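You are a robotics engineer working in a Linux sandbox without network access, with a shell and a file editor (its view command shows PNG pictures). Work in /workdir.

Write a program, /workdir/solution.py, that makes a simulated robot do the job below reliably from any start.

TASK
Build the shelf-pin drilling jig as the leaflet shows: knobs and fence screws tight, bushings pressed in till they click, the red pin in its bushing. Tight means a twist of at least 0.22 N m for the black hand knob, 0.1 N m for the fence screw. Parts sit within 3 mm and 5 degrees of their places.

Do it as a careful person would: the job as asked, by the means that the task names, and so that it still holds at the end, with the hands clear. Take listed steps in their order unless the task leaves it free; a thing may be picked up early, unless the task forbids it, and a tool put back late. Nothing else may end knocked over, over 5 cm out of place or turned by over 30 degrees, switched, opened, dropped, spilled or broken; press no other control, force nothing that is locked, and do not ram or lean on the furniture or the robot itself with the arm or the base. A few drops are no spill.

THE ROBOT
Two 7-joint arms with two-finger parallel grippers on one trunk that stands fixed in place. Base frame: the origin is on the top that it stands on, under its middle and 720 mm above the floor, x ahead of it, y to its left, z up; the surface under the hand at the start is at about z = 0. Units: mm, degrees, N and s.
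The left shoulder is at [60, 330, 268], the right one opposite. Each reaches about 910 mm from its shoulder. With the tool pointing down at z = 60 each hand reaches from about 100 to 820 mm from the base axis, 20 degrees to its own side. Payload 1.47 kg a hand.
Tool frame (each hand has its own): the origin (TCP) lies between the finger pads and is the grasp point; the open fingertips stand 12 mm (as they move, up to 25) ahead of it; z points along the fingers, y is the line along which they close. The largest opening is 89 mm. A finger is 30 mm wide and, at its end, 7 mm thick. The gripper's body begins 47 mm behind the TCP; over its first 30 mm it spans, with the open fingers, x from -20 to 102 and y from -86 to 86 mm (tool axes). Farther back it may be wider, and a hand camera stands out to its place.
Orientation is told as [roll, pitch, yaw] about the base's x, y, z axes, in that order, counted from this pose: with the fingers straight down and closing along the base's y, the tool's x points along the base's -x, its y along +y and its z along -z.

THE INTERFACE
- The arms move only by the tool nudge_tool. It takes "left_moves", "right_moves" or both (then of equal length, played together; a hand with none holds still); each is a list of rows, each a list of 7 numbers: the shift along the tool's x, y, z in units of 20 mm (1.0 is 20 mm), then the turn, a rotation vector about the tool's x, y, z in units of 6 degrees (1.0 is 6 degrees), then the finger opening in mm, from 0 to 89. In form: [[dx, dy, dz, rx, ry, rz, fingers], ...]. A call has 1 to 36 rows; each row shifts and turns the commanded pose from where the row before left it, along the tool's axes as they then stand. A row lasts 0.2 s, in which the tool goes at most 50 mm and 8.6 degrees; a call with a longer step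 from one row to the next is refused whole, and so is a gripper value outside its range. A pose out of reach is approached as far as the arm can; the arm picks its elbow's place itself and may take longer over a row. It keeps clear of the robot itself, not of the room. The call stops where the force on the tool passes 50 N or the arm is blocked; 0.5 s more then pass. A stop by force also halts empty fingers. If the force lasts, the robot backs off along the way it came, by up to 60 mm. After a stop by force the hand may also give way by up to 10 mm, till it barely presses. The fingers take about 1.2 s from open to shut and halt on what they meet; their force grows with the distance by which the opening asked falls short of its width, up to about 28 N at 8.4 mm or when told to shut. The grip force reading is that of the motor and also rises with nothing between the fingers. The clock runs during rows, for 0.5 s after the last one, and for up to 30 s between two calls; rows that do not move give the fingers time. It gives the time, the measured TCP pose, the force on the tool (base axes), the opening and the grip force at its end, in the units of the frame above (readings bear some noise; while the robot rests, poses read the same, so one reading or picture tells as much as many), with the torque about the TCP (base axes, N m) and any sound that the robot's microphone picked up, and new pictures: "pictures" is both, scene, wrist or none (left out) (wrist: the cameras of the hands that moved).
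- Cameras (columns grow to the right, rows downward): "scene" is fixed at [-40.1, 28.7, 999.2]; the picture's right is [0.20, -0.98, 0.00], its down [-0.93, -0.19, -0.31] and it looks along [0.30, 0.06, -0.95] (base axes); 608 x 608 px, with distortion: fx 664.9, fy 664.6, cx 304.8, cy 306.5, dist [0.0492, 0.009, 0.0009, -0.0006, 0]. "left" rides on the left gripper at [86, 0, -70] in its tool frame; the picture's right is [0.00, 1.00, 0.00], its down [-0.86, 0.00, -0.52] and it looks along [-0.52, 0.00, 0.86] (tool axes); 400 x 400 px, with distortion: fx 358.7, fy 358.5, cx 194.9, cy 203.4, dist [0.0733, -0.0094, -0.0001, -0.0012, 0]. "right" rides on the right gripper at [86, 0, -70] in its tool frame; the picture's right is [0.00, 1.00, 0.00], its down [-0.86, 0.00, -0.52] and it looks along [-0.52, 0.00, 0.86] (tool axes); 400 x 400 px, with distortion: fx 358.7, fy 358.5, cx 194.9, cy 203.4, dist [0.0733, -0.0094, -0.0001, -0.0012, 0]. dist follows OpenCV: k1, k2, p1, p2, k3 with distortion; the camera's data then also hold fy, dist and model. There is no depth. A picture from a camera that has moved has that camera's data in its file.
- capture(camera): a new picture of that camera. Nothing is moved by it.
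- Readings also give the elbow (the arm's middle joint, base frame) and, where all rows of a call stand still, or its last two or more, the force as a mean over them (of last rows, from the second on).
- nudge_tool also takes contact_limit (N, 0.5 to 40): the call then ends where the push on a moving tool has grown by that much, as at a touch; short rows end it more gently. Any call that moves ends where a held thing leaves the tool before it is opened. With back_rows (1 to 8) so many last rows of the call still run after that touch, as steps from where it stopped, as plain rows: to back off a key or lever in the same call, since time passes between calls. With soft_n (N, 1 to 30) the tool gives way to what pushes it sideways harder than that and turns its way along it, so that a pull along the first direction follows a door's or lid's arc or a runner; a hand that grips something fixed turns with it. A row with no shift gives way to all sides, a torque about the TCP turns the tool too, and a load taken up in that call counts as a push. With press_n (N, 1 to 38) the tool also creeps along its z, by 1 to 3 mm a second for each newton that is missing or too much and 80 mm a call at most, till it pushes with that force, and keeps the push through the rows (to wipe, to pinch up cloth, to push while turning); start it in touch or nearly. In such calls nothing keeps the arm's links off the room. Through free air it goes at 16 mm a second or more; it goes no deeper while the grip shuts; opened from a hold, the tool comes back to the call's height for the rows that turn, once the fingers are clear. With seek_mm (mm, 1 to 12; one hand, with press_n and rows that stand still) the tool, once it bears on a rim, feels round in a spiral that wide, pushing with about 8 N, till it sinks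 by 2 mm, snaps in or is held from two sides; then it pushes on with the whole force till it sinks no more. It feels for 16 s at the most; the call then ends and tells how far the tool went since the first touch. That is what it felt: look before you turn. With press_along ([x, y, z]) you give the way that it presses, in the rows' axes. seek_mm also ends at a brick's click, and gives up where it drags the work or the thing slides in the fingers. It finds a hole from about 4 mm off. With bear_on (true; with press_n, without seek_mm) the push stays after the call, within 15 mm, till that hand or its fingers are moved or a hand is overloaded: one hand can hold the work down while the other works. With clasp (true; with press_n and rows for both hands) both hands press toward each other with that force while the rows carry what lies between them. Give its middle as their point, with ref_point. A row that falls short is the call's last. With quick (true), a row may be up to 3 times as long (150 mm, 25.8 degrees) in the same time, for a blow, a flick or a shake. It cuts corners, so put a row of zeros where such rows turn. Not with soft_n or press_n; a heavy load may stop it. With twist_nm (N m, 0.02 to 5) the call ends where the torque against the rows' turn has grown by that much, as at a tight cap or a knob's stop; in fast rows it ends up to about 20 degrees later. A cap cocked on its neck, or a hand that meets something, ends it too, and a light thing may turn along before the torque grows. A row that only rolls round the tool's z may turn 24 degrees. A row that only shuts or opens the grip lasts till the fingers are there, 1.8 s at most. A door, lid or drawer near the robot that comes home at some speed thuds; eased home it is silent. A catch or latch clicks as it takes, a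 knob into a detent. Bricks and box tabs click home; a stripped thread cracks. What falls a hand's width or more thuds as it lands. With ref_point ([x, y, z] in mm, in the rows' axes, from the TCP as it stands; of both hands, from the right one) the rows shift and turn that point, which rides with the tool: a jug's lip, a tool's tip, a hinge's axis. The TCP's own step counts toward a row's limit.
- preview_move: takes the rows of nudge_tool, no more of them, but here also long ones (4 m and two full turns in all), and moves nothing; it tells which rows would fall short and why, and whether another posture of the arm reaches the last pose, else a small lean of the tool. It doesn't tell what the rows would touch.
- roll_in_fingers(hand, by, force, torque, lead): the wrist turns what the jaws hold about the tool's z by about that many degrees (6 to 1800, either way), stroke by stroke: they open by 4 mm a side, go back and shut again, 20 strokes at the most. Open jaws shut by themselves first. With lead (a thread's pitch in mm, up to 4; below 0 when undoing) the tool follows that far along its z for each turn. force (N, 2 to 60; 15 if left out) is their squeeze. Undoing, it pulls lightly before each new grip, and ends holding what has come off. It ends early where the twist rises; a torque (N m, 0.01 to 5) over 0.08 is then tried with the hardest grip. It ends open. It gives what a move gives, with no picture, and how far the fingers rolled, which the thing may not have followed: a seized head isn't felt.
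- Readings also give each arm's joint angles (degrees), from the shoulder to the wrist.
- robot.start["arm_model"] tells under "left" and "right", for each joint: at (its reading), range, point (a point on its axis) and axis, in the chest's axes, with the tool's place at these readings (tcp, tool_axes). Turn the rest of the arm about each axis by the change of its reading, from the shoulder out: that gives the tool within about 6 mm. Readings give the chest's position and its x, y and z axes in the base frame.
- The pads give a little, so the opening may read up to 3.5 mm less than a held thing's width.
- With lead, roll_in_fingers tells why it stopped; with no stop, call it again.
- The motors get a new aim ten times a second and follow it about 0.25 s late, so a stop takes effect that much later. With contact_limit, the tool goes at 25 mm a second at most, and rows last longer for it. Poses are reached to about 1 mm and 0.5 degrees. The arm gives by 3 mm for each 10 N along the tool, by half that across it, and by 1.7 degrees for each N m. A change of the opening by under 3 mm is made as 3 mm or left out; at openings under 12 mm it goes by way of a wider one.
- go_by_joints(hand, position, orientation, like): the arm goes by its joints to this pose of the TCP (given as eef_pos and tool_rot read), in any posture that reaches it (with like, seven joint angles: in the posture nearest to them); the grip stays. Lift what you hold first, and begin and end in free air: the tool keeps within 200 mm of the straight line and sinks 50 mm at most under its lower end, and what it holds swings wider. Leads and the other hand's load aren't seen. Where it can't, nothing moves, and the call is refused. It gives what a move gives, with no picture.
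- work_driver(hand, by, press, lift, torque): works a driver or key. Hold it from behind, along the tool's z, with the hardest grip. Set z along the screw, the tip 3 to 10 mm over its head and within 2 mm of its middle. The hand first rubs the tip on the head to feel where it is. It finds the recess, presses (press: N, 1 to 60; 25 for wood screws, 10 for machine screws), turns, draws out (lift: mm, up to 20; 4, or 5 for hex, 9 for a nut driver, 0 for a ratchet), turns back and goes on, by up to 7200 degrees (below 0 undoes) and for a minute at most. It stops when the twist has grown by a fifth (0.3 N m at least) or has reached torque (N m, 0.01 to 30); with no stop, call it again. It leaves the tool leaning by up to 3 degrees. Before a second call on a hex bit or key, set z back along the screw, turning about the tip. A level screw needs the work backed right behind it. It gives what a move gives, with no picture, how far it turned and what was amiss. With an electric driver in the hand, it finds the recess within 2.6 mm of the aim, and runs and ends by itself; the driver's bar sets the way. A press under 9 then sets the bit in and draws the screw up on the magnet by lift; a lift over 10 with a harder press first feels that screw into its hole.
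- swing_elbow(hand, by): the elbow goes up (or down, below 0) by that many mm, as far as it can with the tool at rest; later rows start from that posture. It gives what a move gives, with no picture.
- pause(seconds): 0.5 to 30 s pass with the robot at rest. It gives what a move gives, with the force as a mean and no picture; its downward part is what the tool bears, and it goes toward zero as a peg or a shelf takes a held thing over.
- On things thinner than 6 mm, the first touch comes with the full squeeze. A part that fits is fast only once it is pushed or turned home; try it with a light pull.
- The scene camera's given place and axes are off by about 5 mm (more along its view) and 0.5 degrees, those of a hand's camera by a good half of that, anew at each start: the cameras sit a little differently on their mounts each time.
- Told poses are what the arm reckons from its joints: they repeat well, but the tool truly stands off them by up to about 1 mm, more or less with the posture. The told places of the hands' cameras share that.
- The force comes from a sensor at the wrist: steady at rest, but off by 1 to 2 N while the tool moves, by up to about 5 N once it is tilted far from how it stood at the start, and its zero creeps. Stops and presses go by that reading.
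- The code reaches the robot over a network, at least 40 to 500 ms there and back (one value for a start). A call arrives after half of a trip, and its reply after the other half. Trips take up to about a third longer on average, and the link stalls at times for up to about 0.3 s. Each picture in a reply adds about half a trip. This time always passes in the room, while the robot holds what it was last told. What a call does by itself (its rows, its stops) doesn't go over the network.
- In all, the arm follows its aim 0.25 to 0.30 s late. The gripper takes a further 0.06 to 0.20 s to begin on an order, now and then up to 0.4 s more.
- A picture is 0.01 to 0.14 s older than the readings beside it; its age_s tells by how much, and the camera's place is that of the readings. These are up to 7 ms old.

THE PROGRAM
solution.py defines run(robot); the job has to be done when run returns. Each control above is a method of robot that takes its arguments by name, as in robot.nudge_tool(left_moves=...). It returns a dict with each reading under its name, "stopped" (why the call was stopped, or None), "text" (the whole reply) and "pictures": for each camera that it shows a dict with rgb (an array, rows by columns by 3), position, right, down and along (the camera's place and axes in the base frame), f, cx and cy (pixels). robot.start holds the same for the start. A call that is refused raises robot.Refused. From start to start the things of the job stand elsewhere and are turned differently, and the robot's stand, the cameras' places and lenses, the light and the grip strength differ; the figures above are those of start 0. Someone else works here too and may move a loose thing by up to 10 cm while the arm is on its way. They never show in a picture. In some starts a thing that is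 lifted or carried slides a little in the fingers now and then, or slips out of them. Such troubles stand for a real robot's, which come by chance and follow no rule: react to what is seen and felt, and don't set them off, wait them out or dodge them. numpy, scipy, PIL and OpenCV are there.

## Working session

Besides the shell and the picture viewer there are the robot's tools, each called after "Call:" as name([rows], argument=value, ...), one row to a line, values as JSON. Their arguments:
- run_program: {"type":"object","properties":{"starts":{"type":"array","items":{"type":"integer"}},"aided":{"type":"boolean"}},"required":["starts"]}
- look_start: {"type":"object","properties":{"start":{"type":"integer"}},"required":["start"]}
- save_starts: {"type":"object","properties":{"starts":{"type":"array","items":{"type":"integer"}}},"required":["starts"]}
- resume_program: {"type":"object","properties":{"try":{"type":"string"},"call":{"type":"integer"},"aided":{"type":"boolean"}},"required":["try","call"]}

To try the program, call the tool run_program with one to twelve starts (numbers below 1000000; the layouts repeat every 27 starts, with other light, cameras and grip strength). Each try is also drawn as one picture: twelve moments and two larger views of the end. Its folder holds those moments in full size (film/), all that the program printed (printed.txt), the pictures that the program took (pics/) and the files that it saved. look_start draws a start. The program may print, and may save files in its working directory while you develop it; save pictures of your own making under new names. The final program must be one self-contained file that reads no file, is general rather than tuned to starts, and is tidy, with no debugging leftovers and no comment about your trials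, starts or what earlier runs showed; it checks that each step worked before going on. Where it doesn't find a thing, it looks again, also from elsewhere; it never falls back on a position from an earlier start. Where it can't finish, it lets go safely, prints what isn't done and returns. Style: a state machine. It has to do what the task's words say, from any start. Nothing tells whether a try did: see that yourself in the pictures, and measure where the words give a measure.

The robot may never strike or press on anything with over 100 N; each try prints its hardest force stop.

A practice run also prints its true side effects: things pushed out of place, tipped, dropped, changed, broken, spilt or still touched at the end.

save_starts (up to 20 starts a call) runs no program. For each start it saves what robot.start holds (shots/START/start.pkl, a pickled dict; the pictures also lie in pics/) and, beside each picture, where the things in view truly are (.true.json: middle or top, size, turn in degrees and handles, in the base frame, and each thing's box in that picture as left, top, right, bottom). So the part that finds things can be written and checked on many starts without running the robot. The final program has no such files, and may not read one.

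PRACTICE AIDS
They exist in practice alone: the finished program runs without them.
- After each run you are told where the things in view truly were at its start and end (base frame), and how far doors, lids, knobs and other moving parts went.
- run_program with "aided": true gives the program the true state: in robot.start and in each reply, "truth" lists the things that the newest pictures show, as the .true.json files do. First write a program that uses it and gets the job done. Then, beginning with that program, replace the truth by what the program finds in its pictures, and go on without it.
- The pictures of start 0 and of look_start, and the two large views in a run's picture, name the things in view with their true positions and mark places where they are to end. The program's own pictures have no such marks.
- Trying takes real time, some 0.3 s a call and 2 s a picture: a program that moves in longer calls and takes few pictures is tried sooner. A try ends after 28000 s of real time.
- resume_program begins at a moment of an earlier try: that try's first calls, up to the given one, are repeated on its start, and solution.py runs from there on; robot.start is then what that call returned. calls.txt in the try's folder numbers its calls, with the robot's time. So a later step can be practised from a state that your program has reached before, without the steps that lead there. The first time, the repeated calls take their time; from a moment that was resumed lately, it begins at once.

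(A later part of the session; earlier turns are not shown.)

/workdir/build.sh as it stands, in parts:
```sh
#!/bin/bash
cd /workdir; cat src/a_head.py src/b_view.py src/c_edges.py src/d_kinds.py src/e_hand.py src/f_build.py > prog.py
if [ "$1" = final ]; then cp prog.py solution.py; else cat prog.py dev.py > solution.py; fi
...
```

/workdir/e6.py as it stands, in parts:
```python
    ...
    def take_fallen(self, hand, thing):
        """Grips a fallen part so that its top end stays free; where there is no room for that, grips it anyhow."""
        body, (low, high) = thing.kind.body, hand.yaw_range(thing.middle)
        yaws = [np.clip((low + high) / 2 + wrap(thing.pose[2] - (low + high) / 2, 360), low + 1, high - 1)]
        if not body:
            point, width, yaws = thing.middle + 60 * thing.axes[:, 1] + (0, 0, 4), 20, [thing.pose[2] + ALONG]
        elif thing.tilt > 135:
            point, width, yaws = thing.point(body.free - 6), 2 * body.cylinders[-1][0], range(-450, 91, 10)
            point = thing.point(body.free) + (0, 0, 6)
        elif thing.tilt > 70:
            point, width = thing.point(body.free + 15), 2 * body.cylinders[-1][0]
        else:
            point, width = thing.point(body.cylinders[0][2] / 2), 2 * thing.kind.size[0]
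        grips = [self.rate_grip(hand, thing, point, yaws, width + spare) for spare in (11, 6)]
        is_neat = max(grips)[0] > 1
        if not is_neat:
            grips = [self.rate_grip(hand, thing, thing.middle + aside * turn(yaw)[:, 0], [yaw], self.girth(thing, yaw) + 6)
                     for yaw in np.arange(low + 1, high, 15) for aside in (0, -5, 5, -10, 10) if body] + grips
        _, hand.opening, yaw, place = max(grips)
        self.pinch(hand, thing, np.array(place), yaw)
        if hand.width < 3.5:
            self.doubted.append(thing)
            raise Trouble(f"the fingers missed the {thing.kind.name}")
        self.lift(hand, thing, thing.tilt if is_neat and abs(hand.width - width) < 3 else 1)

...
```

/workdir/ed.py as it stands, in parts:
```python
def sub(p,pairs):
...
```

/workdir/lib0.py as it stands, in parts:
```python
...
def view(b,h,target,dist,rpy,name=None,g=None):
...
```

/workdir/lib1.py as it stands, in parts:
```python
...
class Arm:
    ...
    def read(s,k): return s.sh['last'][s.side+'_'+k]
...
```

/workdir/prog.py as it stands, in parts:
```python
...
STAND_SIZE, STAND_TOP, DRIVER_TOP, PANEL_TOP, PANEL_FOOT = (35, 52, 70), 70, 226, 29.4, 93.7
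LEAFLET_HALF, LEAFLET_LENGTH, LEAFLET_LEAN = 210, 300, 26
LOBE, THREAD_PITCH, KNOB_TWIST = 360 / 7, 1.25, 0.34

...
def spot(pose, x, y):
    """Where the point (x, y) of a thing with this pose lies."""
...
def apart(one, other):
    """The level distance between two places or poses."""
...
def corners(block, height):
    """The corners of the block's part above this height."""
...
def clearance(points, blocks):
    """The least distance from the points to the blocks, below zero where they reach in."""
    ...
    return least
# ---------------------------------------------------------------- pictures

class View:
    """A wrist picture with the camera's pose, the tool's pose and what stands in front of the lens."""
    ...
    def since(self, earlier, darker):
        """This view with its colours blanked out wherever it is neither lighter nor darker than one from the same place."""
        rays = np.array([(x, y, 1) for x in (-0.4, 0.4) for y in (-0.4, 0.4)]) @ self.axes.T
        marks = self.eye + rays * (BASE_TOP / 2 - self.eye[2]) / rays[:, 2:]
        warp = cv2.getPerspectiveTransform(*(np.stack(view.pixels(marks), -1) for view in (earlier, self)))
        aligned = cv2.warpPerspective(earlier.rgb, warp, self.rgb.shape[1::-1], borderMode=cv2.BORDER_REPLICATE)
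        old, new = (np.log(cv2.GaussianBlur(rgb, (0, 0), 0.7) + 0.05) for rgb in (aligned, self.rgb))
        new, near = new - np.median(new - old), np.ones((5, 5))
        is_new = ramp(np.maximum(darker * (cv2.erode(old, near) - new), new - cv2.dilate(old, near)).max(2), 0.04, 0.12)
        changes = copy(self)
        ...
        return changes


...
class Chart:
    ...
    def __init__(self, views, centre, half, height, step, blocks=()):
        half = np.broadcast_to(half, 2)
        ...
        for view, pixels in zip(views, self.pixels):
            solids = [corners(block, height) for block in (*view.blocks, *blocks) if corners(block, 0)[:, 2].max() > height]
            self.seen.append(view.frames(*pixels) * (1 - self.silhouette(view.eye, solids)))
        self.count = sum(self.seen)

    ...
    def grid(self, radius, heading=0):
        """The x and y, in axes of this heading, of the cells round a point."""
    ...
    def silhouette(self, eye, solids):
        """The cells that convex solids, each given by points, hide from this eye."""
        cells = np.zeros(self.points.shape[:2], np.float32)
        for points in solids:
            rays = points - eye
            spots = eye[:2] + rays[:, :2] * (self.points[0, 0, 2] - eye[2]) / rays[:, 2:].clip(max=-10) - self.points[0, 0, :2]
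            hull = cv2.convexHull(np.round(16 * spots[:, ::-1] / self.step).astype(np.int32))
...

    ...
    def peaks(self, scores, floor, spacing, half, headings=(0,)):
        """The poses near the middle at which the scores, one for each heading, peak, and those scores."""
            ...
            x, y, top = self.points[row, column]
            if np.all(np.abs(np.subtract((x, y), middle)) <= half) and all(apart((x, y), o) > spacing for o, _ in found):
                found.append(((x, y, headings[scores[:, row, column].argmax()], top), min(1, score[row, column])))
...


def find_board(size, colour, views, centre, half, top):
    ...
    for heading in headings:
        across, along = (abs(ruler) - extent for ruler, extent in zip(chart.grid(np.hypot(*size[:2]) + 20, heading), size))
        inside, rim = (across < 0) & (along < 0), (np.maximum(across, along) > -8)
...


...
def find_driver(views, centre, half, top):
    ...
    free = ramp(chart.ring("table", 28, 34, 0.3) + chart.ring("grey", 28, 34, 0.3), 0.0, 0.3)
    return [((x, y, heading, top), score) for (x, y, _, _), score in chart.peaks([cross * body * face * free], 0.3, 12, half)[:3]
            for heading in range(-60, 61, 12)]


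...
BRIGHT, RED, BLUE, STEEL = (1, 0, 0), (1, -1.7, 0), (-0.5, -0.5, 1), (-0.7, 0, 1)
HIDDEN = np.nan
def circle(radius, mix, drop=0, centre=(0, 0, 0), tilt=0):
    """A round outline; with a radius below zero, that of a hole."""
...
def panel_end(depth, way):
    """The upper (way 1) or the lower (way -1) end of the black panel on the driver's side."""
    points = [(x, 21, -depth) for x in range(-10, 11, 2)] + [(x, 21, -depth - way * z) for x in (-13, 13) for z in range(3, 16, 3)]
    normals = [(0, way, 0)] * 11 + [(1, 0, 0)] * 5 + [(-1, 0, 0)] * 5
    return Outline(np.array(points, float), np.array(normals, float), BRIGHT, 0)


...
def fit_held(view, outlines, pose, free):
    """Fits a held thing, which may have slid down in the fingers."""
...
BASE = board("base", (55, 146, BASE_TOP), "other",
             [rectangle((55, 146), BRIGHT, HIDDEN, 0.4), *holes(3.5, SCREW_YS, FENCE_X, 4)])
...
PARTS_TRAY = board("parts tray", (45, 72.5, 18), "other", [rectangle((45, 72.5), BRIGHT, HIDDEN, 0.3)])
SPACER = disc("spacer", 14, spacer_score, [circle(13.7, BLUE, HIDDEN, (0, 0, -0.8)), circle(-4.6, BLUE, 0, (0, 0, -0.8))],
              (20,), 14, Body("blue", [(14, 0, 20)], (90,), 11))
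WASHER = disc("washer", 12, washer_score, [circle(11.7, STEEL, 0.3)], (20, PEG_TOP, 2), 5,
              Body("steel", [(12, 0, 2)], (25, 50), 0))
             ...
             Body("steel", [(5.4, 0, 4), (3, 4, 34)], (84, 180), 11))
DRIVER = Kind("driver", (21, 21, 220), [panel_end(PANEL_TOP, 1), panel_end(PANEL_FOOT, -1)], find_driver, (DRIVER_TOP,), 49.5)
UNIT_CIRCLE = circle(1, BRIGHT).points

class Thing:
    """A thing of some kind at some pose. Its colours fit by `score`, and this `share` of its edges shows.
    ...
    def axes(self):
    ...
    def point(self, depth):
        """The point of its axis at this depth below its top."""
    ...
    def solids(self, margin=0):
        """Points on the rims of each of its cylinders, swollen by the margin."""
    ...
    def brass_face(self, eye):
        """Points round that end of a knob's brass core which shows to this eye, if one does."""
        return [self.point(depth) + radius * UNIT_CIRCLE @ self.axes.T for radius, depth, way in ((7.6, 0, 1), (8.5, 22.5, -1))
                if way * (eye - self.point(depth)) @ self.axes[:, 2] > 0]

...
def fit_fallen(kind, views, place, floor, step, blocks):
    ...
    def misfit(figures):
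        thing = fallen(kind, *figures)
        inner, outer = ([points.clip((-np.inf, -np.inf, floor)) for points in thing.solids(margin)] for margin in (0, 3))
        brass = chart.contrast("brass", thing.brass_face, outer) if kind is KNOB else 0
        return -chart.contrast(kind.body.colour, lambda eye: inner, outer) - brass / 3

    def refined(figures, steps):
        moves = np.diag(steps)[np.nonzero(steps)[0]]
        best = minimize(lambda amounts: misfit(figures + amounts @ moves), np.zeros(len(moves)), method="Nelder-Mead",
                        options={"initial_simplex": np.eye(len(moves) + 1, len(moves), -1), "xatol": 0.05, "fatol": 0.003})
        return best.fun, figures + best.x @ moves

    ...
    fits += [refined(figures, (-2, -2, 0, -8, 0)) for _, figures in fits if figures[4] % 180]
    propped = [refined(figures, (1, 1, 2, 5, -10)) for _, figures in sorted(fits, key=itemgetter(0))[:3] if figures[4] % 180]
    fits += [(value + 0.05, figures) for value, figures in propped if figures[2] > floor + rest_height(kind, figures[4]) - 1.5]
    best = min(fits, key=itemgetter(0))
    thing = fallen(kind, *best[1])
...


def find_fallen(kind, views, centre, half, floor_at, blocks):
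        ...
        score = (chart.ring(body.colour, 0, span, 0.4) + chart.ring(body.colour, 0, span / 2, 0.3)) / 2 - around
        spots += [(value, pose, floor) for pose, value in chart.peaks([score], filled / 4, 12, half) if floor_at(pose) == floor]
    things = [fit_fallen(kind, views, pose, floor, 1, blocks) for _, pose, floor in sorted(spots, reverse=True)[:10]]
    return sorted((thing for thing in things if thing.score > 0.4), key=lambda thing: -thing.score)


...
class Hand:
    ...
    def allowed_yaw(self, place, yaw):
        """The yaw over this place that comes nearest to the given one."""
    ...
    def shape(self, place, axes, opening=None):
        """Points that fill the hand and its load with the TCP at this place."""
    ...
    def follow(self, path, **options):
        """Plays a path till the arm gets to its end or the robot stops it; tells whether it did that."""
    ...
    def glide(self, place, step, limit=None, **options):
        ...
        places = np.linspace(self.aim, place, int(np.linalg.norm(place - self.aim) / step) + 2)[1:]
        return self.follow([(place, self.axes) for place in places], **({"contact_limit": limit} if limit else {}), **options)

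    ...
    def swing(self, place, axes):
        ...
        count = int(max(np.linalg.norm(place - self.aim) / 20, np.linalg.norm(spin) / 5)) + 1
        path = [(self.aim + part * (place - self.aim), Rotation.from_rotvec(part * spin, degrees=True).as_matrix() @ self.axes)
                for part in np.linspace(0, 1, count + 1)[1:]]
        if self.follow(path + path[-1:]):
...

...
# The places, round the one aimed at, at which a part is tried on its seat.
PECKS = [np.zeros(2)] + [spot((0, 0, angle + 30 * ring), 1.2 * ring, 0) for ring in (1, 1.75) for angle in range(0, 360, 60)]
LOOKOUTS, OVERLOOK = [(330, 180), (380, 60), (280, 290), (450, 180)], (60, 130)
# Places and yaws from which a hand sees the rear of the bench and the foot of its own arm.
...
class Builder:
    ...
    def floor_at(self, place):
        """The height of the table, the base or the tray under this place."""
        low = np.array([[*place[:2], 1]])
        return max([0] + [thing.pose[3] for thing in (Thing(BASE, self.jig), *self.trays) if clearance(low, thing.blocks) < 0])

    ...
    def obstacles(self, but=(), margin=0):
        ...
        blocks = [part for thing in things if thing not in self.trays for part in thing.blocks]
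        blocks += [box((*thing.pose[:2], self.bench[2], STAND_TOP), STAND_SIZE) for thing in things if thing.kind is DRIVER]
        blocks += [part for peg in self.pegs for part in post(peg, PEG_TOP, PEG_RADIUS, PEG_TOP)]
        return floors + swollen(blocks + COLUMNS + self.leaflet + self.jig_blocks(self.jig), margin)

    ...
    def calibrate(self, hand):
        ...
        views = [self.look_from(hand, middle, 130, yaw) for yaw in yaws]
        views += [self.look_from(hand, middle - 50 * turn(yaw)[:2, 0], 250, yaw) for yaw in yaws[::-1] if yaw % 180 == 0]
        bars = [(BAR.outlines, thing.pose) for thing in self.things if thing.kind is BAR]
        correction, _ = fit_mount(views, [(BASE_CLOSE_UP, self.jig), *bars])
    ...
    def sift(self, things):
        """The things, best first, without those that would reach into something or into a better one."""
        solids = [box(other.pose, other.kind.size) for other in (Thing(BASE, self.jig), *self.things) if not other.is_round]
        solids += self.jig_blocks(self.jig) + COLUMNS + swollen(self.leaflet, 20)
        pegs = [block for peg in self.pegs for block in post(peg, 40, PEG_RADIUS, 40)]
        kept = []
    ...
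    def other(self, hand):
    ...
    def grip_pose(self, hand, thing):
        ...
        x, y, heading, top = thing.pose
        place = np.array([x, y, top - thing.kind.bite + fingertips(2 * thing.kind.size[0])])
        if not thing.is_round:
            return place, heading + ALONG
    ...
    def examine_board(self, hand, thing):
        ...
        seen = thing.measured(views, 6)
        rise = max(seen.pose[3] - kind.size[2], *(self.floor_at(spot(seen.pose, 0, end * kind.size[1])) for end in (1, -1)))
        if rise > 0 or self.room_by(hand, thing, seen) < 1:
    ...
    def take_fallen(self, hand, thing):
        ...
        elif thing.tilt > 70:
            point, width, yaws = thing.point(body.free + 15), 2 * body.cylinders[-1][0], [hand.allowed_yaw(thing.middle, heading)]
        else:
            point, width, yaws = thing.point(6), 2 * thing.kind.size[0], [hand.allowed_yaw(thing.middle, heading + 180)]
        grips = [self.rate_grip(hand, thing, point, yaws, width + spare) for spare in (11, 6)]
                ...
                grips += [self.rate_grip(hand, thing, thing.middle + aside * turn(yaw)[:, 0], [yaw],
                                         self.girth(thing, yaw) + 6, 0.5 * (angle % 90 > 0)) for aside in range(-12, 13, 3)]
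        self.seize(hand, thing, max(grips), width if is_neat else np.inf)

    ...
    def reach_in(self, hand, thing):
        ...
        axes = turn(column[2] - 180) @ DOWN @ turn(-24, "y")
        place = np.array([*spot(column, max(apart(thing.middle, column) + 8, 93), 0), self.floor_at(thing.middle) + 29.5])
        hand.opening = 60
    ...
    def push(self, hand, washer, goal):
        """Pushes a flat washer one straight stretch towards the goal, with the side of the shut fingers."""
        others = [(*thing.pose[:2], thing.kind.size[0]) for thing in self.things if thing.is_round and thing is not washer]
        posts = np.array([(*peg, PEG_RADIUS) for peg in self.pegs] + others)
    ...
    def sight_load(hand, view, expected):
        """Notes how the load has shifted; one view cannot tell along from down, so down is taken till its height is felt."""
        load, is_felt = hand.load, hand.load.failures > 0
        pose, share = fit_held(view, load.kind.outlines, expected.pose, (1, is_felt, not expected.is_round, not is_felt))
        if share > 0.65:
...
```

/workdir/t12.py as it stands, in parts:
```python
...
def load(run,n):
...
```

```bash
cd /workdir; cp prog.py /tmp/prog_before.py; python - <<'E'
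from ed import sub
sub('a_head.py',[('LOBE, THREAD_PITCH, KNOB_TWIST = 360 / 7, 1.25, 0.34','LOBE, KNOB_TWIST = 360 / 7, 0.34')])
sub('b_view.py',[
('# ---------------------------------------------------------------- pictures','\n\n# ---------------------------------------------------------------- pictures'),
('"""This view with its colours blanked out wherever it is neither lighter nor darker than one from the same place."""','"""This view with its colours blanked out wherever it is as light as an earlier one from the same place."""'),
('for block in (*view.blocks, *blocks) if corners(block, 0)','for block in (*view.blocks, *blocks)\n                      if corners(block, 0)'),
('''            spots = eye[:2] + rays[:, :2] * (self.points[0, 0, 2] - eye[2]) / rays[:, 2:].clip(max=-10) - self.points[0, 0, :2]''',
 '''            spots = eye[:2] + rays[:, :2] * (origin[2] - eye[2]) / rays[:, 2:].clip(max=-10) - origin[:2]'''),
('''        cells = np.zeros(self.points.shape[:2], np.float32)''','''        cells, origin = np.zeros(self.points.shape[:2], np.float32), self.points[0, 0]'''),
('''            if np.all(np.abs(np.subtract((x, y), middle)) <= half) and all(apart((x, y), o) > spacing for o, _ in found):''',
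 '''            is_inside = np.all(np.abs(np.subtract((x, y), middle)) <= half)
            if is_inside and all(apart((x, y), other) > spacing for other, _ in found):'''),
('''        across, along = (abs(ruler) - extent for ruler, extent in zip(chart.grid(np.hypot(*size[:2]) + 20, heading), size))''',
 '''        rulers = chart.grid(np.hypot(*size[:2]) + 20, heading)
        across, along = (abs(ruler) - extent for ruler, extent in zip(rulers, size))'''),
('''    return [((x, y, heading, top), score) for (x, y, _, _), score in chart.peaks([cross * body * face * free], 0.3, 12, half)[:3]
            for heading in range(-60, 61, 12)]''',
 '''    peaks = chart.peaks([cross * body * face * free], 0.3, 12, half)[:3]
    return [((x, y, heading, top), score) for (x, y, _, _), score in peaks for heading in range(-60, 61, 12)]'''),
])
sub('c_edges.py',[('''for x in range(-10, 11, 2)] + [(x, 21, -depth - way''','''for x in range(-10, 11, 2)]
    points += [(x, 21, -depth - way''')])
sub('d_kinds.py',[
('''spacer_score, [circle(13.7, BLUE, HIDDEN, (0, 0, -0.8)), circle(-4.6, BLUE, 0, (0, 0, -0.8))],
              (20,), 14,''','''spacer_score,
              [circle(13.7, BLUE, HIDDEN, (0, 0, -0.8)), circle(-4.6, BLUE, 0, (0, 0, -0.8))],
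              (20,), 14,'''),
('panel_end(PANEL_FOOT, -1)], find_driver,','panel_end(PANEL_FOOT, -1)],\n              find_driver,'),
('''@ self.axes.T for radius, depth, way in ((7.6, 0, 1), (8.5, 22.5, -1))''','''@ self.axes.T
                for radius, depth, way in ((7.6, 0, 1), (8.5, 22.5, -1))'''),
('''for points in thing.solids(margin)] for margin in (0, 3))''','''for points in thing.solids(margin)]
                        for margin in (0, 3))'''),
('''        best = minimize(lambda amounts: misfit(figures + amounts @ moves), np.zeros(len(moves)), method="Nelder-Mead",
                        options={"initial_simplex": np.eye(len(moves) + 1, len(moves), -1), "xatol": 0.05, "fatol": 0.003})''',
 '''        options = {"initial_simplex": np.eye(len(moves) + 1, len(moves), -1), "xatol": 0.05, "fatol": 0.003}
        best = minimize(lambda amounts: misfit(figures + amounts @ moves), np.zeros(len(moves)),
                        method="Nelder-Mead", options=options)'''),
('''key=itemgetter(0))[:3] if figures[4] % 180]''','''key=itemgetter(0))[:3]
               if figures[4] % 180]'''),
('''for value, figures in propped if figures[2]''','''for value, figures in propped
             if figures[2]'''),
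('''filled / 4, 12, half) if floor_at(pose) == floor]''','''filled / 4, 12, half)
                  if floor_at(pose) == floor]'''),
])
sub('e_hand.py',[
('''        return self.follow([(place, self.axes) for place in places], **({"contact_limit": limit} if limit else {}), **options)''',
 '''        touch = {"contact_limit": limit} if limit else {}
        return self.follow([(place, self.axes) for place in places], **touch, **options)'''),
('''(place - self.aim), Rotation.from_rotvec(part * spin''','''(place - self.aim),
                 Rotation.from_rotvec(part * spin'''),
])
sub('f_build.py',[
('''1.2 * ring, 0) for ring in (1, 1.75)''','''1.2 * ring, 0)
                         for ring in (1, 1.75)'''),
('''        return max([0] + [thing.pose[3] for thing in (Thing(BASE, self.jig), *self.trays) if clearance(low, thing.blocks) < 0])''',
 '''        floors = Thing(BASE, self.jig), *self.trays
        return max([0] + [thing.pose[3] for thing in floors if clearance(low, thing.blocks) < 0])'''),
('''STAND_TOP), STAND_SIZE) for thing in things if''','''STAND_TOP), STAND_SIZE)
                   for thing in things if'''),
('''250, yaw) for yaw in yaws[::-1]''','''250, yaw)
                  for yaw in yaws[::-1]'''),
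('''*self.things) if not other.is_round]
        solids +=''','''*self.things)
                  if not other.is_round]
        solids +='''),
('''        rise = max(seen.pose[3] - kind.size[2], *(self.floor_at(spot(seen.pose, 0, end * kind.size[1])) for end in (1, -1)))''',
 '''        ends = [spot(seen.pose, 0, end * kind.size[1]) for end in (1, -1)]
        rise = max(seen.pose[3] - kind.size[2], *map(self.floor_at, ends))'''),
('''            point, width, yaws = thing.point(body.free + 15), 2 * body.cylinders[-1][0], [hand.allowed_yaw(thing.middle, heading)]''',
 '''            point, width = thing.point(body.free + 15), 2 * body.cylinders[-1][0]
            yaws = [hand.allowed_yaw(thing.middle, heading)]'''),
('''            point, width, yaws = thing.point(6), 2 * thing.kind.size[0], [hand.allowed_yaw(thing.middle, heading + 180)]''',
 '''            point, width = thing.point(6), 2 * thing.kind.size[0]
            yaws = [hand.allowed_yaw(thing.middle, heading + 180)]'''),
('''0.5 * (angle % 90 > 0)) for aside in''','''0.5 * (angle % 90 > 0))
                          for aside in'''),
('''        place = np.array([*spot(column, max(apart(thing.middle, column) + 8, 93), 0), self.floor_at(thing.middle) + 29.5])''',
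 '''        distance = max(apart(thing.middle, column) + 8, 93)
        place = np.array([*spot(column, distance, 0), self.floor_at(thing.middle) + 29.5])'''),
('''thing.kind.size[0]) for thing in self.things if thing.is_round and thing is not washer]''','''thing.kind.size[0])
                  for thing in self.things if thing.is_round and thing is not washer]'''),
('''"""Notes how the load has shifted; one view cannot tell along from down, so down is taken till its height is felt."""''',
 '''"""Notes how the load has shifted; one view cannot tell along from down, so down is taken till it is felt."""'''),
('''        pose, share = fit_held(view, load.kind.outlines, expected.pose, (1, is_felt, not expected.is_round, not is_felt))''',
 '''        free = 1, is_felt, not expected.is_round, not is_felt
        pose, share = fit_held(view, load.kind.outlines, expected.pose, free)'''),
])
E
./build.sh final; awk 'length>120 {print NR": "$0}' solution.py; python - <<'E'
import ast,difflib
a=ast.unparse(ast.parse(open('/tmp/prog_before.py').read())).splitlines()
b=ast.unparse(ast.parse(open('/workdir/prog.py').read())).splitlines()
for l in difflib.unified_diff(a,b,lineterm='',n=0):
    if not l.startswith('@@'): print(l[:200])
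E
```

```text
--- 
+++ 
-LOBE, THREAD_PITCH, KNOB_TWIST = (360 / 7, 1.25, 0.34)
+LOBE, KNOB_TWIST = (360 / 7, 0.34)
-        """This view with its colours blanked out wherever it is neither lighter nor darker than one from the same place."""
+        """This view with its colours blanked out wherever it is as light as an earlier one from the same place."""
-        cells = np.zeros(self.points.shape[:2], np.float32)
+        cells, origin = (np.zeros(self.points.shape[:2], np.float32), self.points[0, 0])
-            spots = eye[:2] + rays[:, :2] * (self.points[0, 0, 2] - eye[2]) / rays[:, 2:].clip(max=-10) - self.points[0, 0, :2]
+            spots = eye[:2] + rays[:, :2] * (origin[2] - eye[2]) / rays[:, 2:].clip(max=-10) - origin[:2]
-            if np.all(np.abs(np.subtract((x, y), middle)) <= half) and all((apart((x, y), o) > spacing for o, _ in found)):
+            is_inside = np.all(np.abs(np.subtract((x, y), middle)) <= half)
+            if is_inside and all((apart((x, y), other) > spacing for other, _ in found)):
-        across, along = (abs(ruler) - extent for ruler, extent in zip(chart.grid(np.hypot(*size[:2]) + 20, heading), size))
+        rulers = chart.grid(np.hypot(*size[:2]) + 20, heading)
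+        across, along = (abs(ruler) - extent for ruler, extent in zip(rulers, size))
-    return [((x, y, heading, top), score) for (x, y, _, _), score in chart.peaks([cross * body * face * free], 0.3, 12, half)[:3] for heading in range(-60, 61, 12)]
+    peaks = chart.peaks([cross * body * face * free], 0.3, 12, half)[:3]
+    return [((x, y, heading, top), score) for (x, y, _, _), score in peaks for heading in range(-60, 61, 12)]
-    points = [(x, 21, -depth) for x in range(-10, 11, 2)] + [(x, 21, -depth - way * z) for x in (-13, 13) for z in range(3, 16, 3)]
+    points = [(x, 21, -depth) for x in range(-10, 11, 2)]
+    points += [(x, 21, -depth - way * z) for x in (-13, 13) for z in range(3, 16, 3)]
-        best = minimize(lambda amounts: misfit(figures + amounts @ moves), np.zeros(len(moves)), method='Nelder-Mead', options={'initial_simplex': np.eye(len(moves) + 1, len(moves), -1), 'xatol': 0.0
+        options = {'initial_simplex': np.eye(len(moves) + 1, len(moves), -1), 'xatol': 0.05, 'fatol': 0.003}
+        best = minimize(lambda amounts: misfit(figures + amounts @ moves), np.zeros(len(moves)), method='Nelder-Mead', options=options)
-        return self.follow([(place, self.axes) for place in places], **{'contact_limit': limit} if limit else {}, **options)
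+        touch = {'contact_limit': limit} if limit else {}
+        return self.follow([(place, self.axes) for place in places], **touch, **options)
-        return max([0] + [thing.pose[3] for thing in (Thing(BASE, self.jig), *self.trays) if clearance(low, thing.blocks) < 0])
+        floors = (Thing(BASE, self.jig), *self.trays)
+        return max([0] + [thing.pose[3] for thing in floors if clearance(low, thing.blocks) < 0])
-        rise = max(seen.pose[3] - kind.size[2], *(self.floor_at(spot(seen.pose, 0, end * kind.size[1])) for end in (1, -1)))
+        ends = [spot(seen.pose, 0, end * kind.size[1]) for end in (1, -1)]
+        rise = max(seen.pose[3] - kind.size[2], *map(self.floor_at, ends))
-            point, width, yaws = (thing.point(body.free + 15), 2 * body.cylinders[-1][0], [hand.allowed_yaw(thing.middle, heading)])
+            point, width = (thing.point(body.free + 15), 2 * body.cylinders[-1][0])
+            yaws = [hand.allowed_yaw(thing.middle, heading)]
-            point, width, yaws = (thing.point(6), 2 * thing.kind.size[0], [hand.allowed_yaw(thing.middle, heading + 180)])
+            point, width = (thing.point(6), 2 * thing.kind.size[0])
+            yaws = [hand.allowed_yaw(thing.middle, heading + 180)]
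-        place = np.array([*spot(column, max(apart(thing.middle, column) + 8, 93), 0), self.floor_at(thing.middle) + 29.5])
+        distance = max(apart(thing.middle, column) + 8, 93)
+        place = np.array([*spot(column, distance, 0), self.floor_at(thing.middle) + 29.5])
-        """Notes how the load has shifted; one view cannot tell along from down, so down is taken till its height is felt."""
+        """Notes how the load has shifted; one view cannot tell along from down, so down is taken till it is felt."""
-        pose, share = fit_held(view, load.kind.outlines, expected.pose, (1, is_felt, not expected.is_round, not is_felt))
+        free = (1, is_felt, not expected.is_round, not is_felt)
+        pose, share = fit_held(view, load.kind.outlines, expected.pose, free)
```

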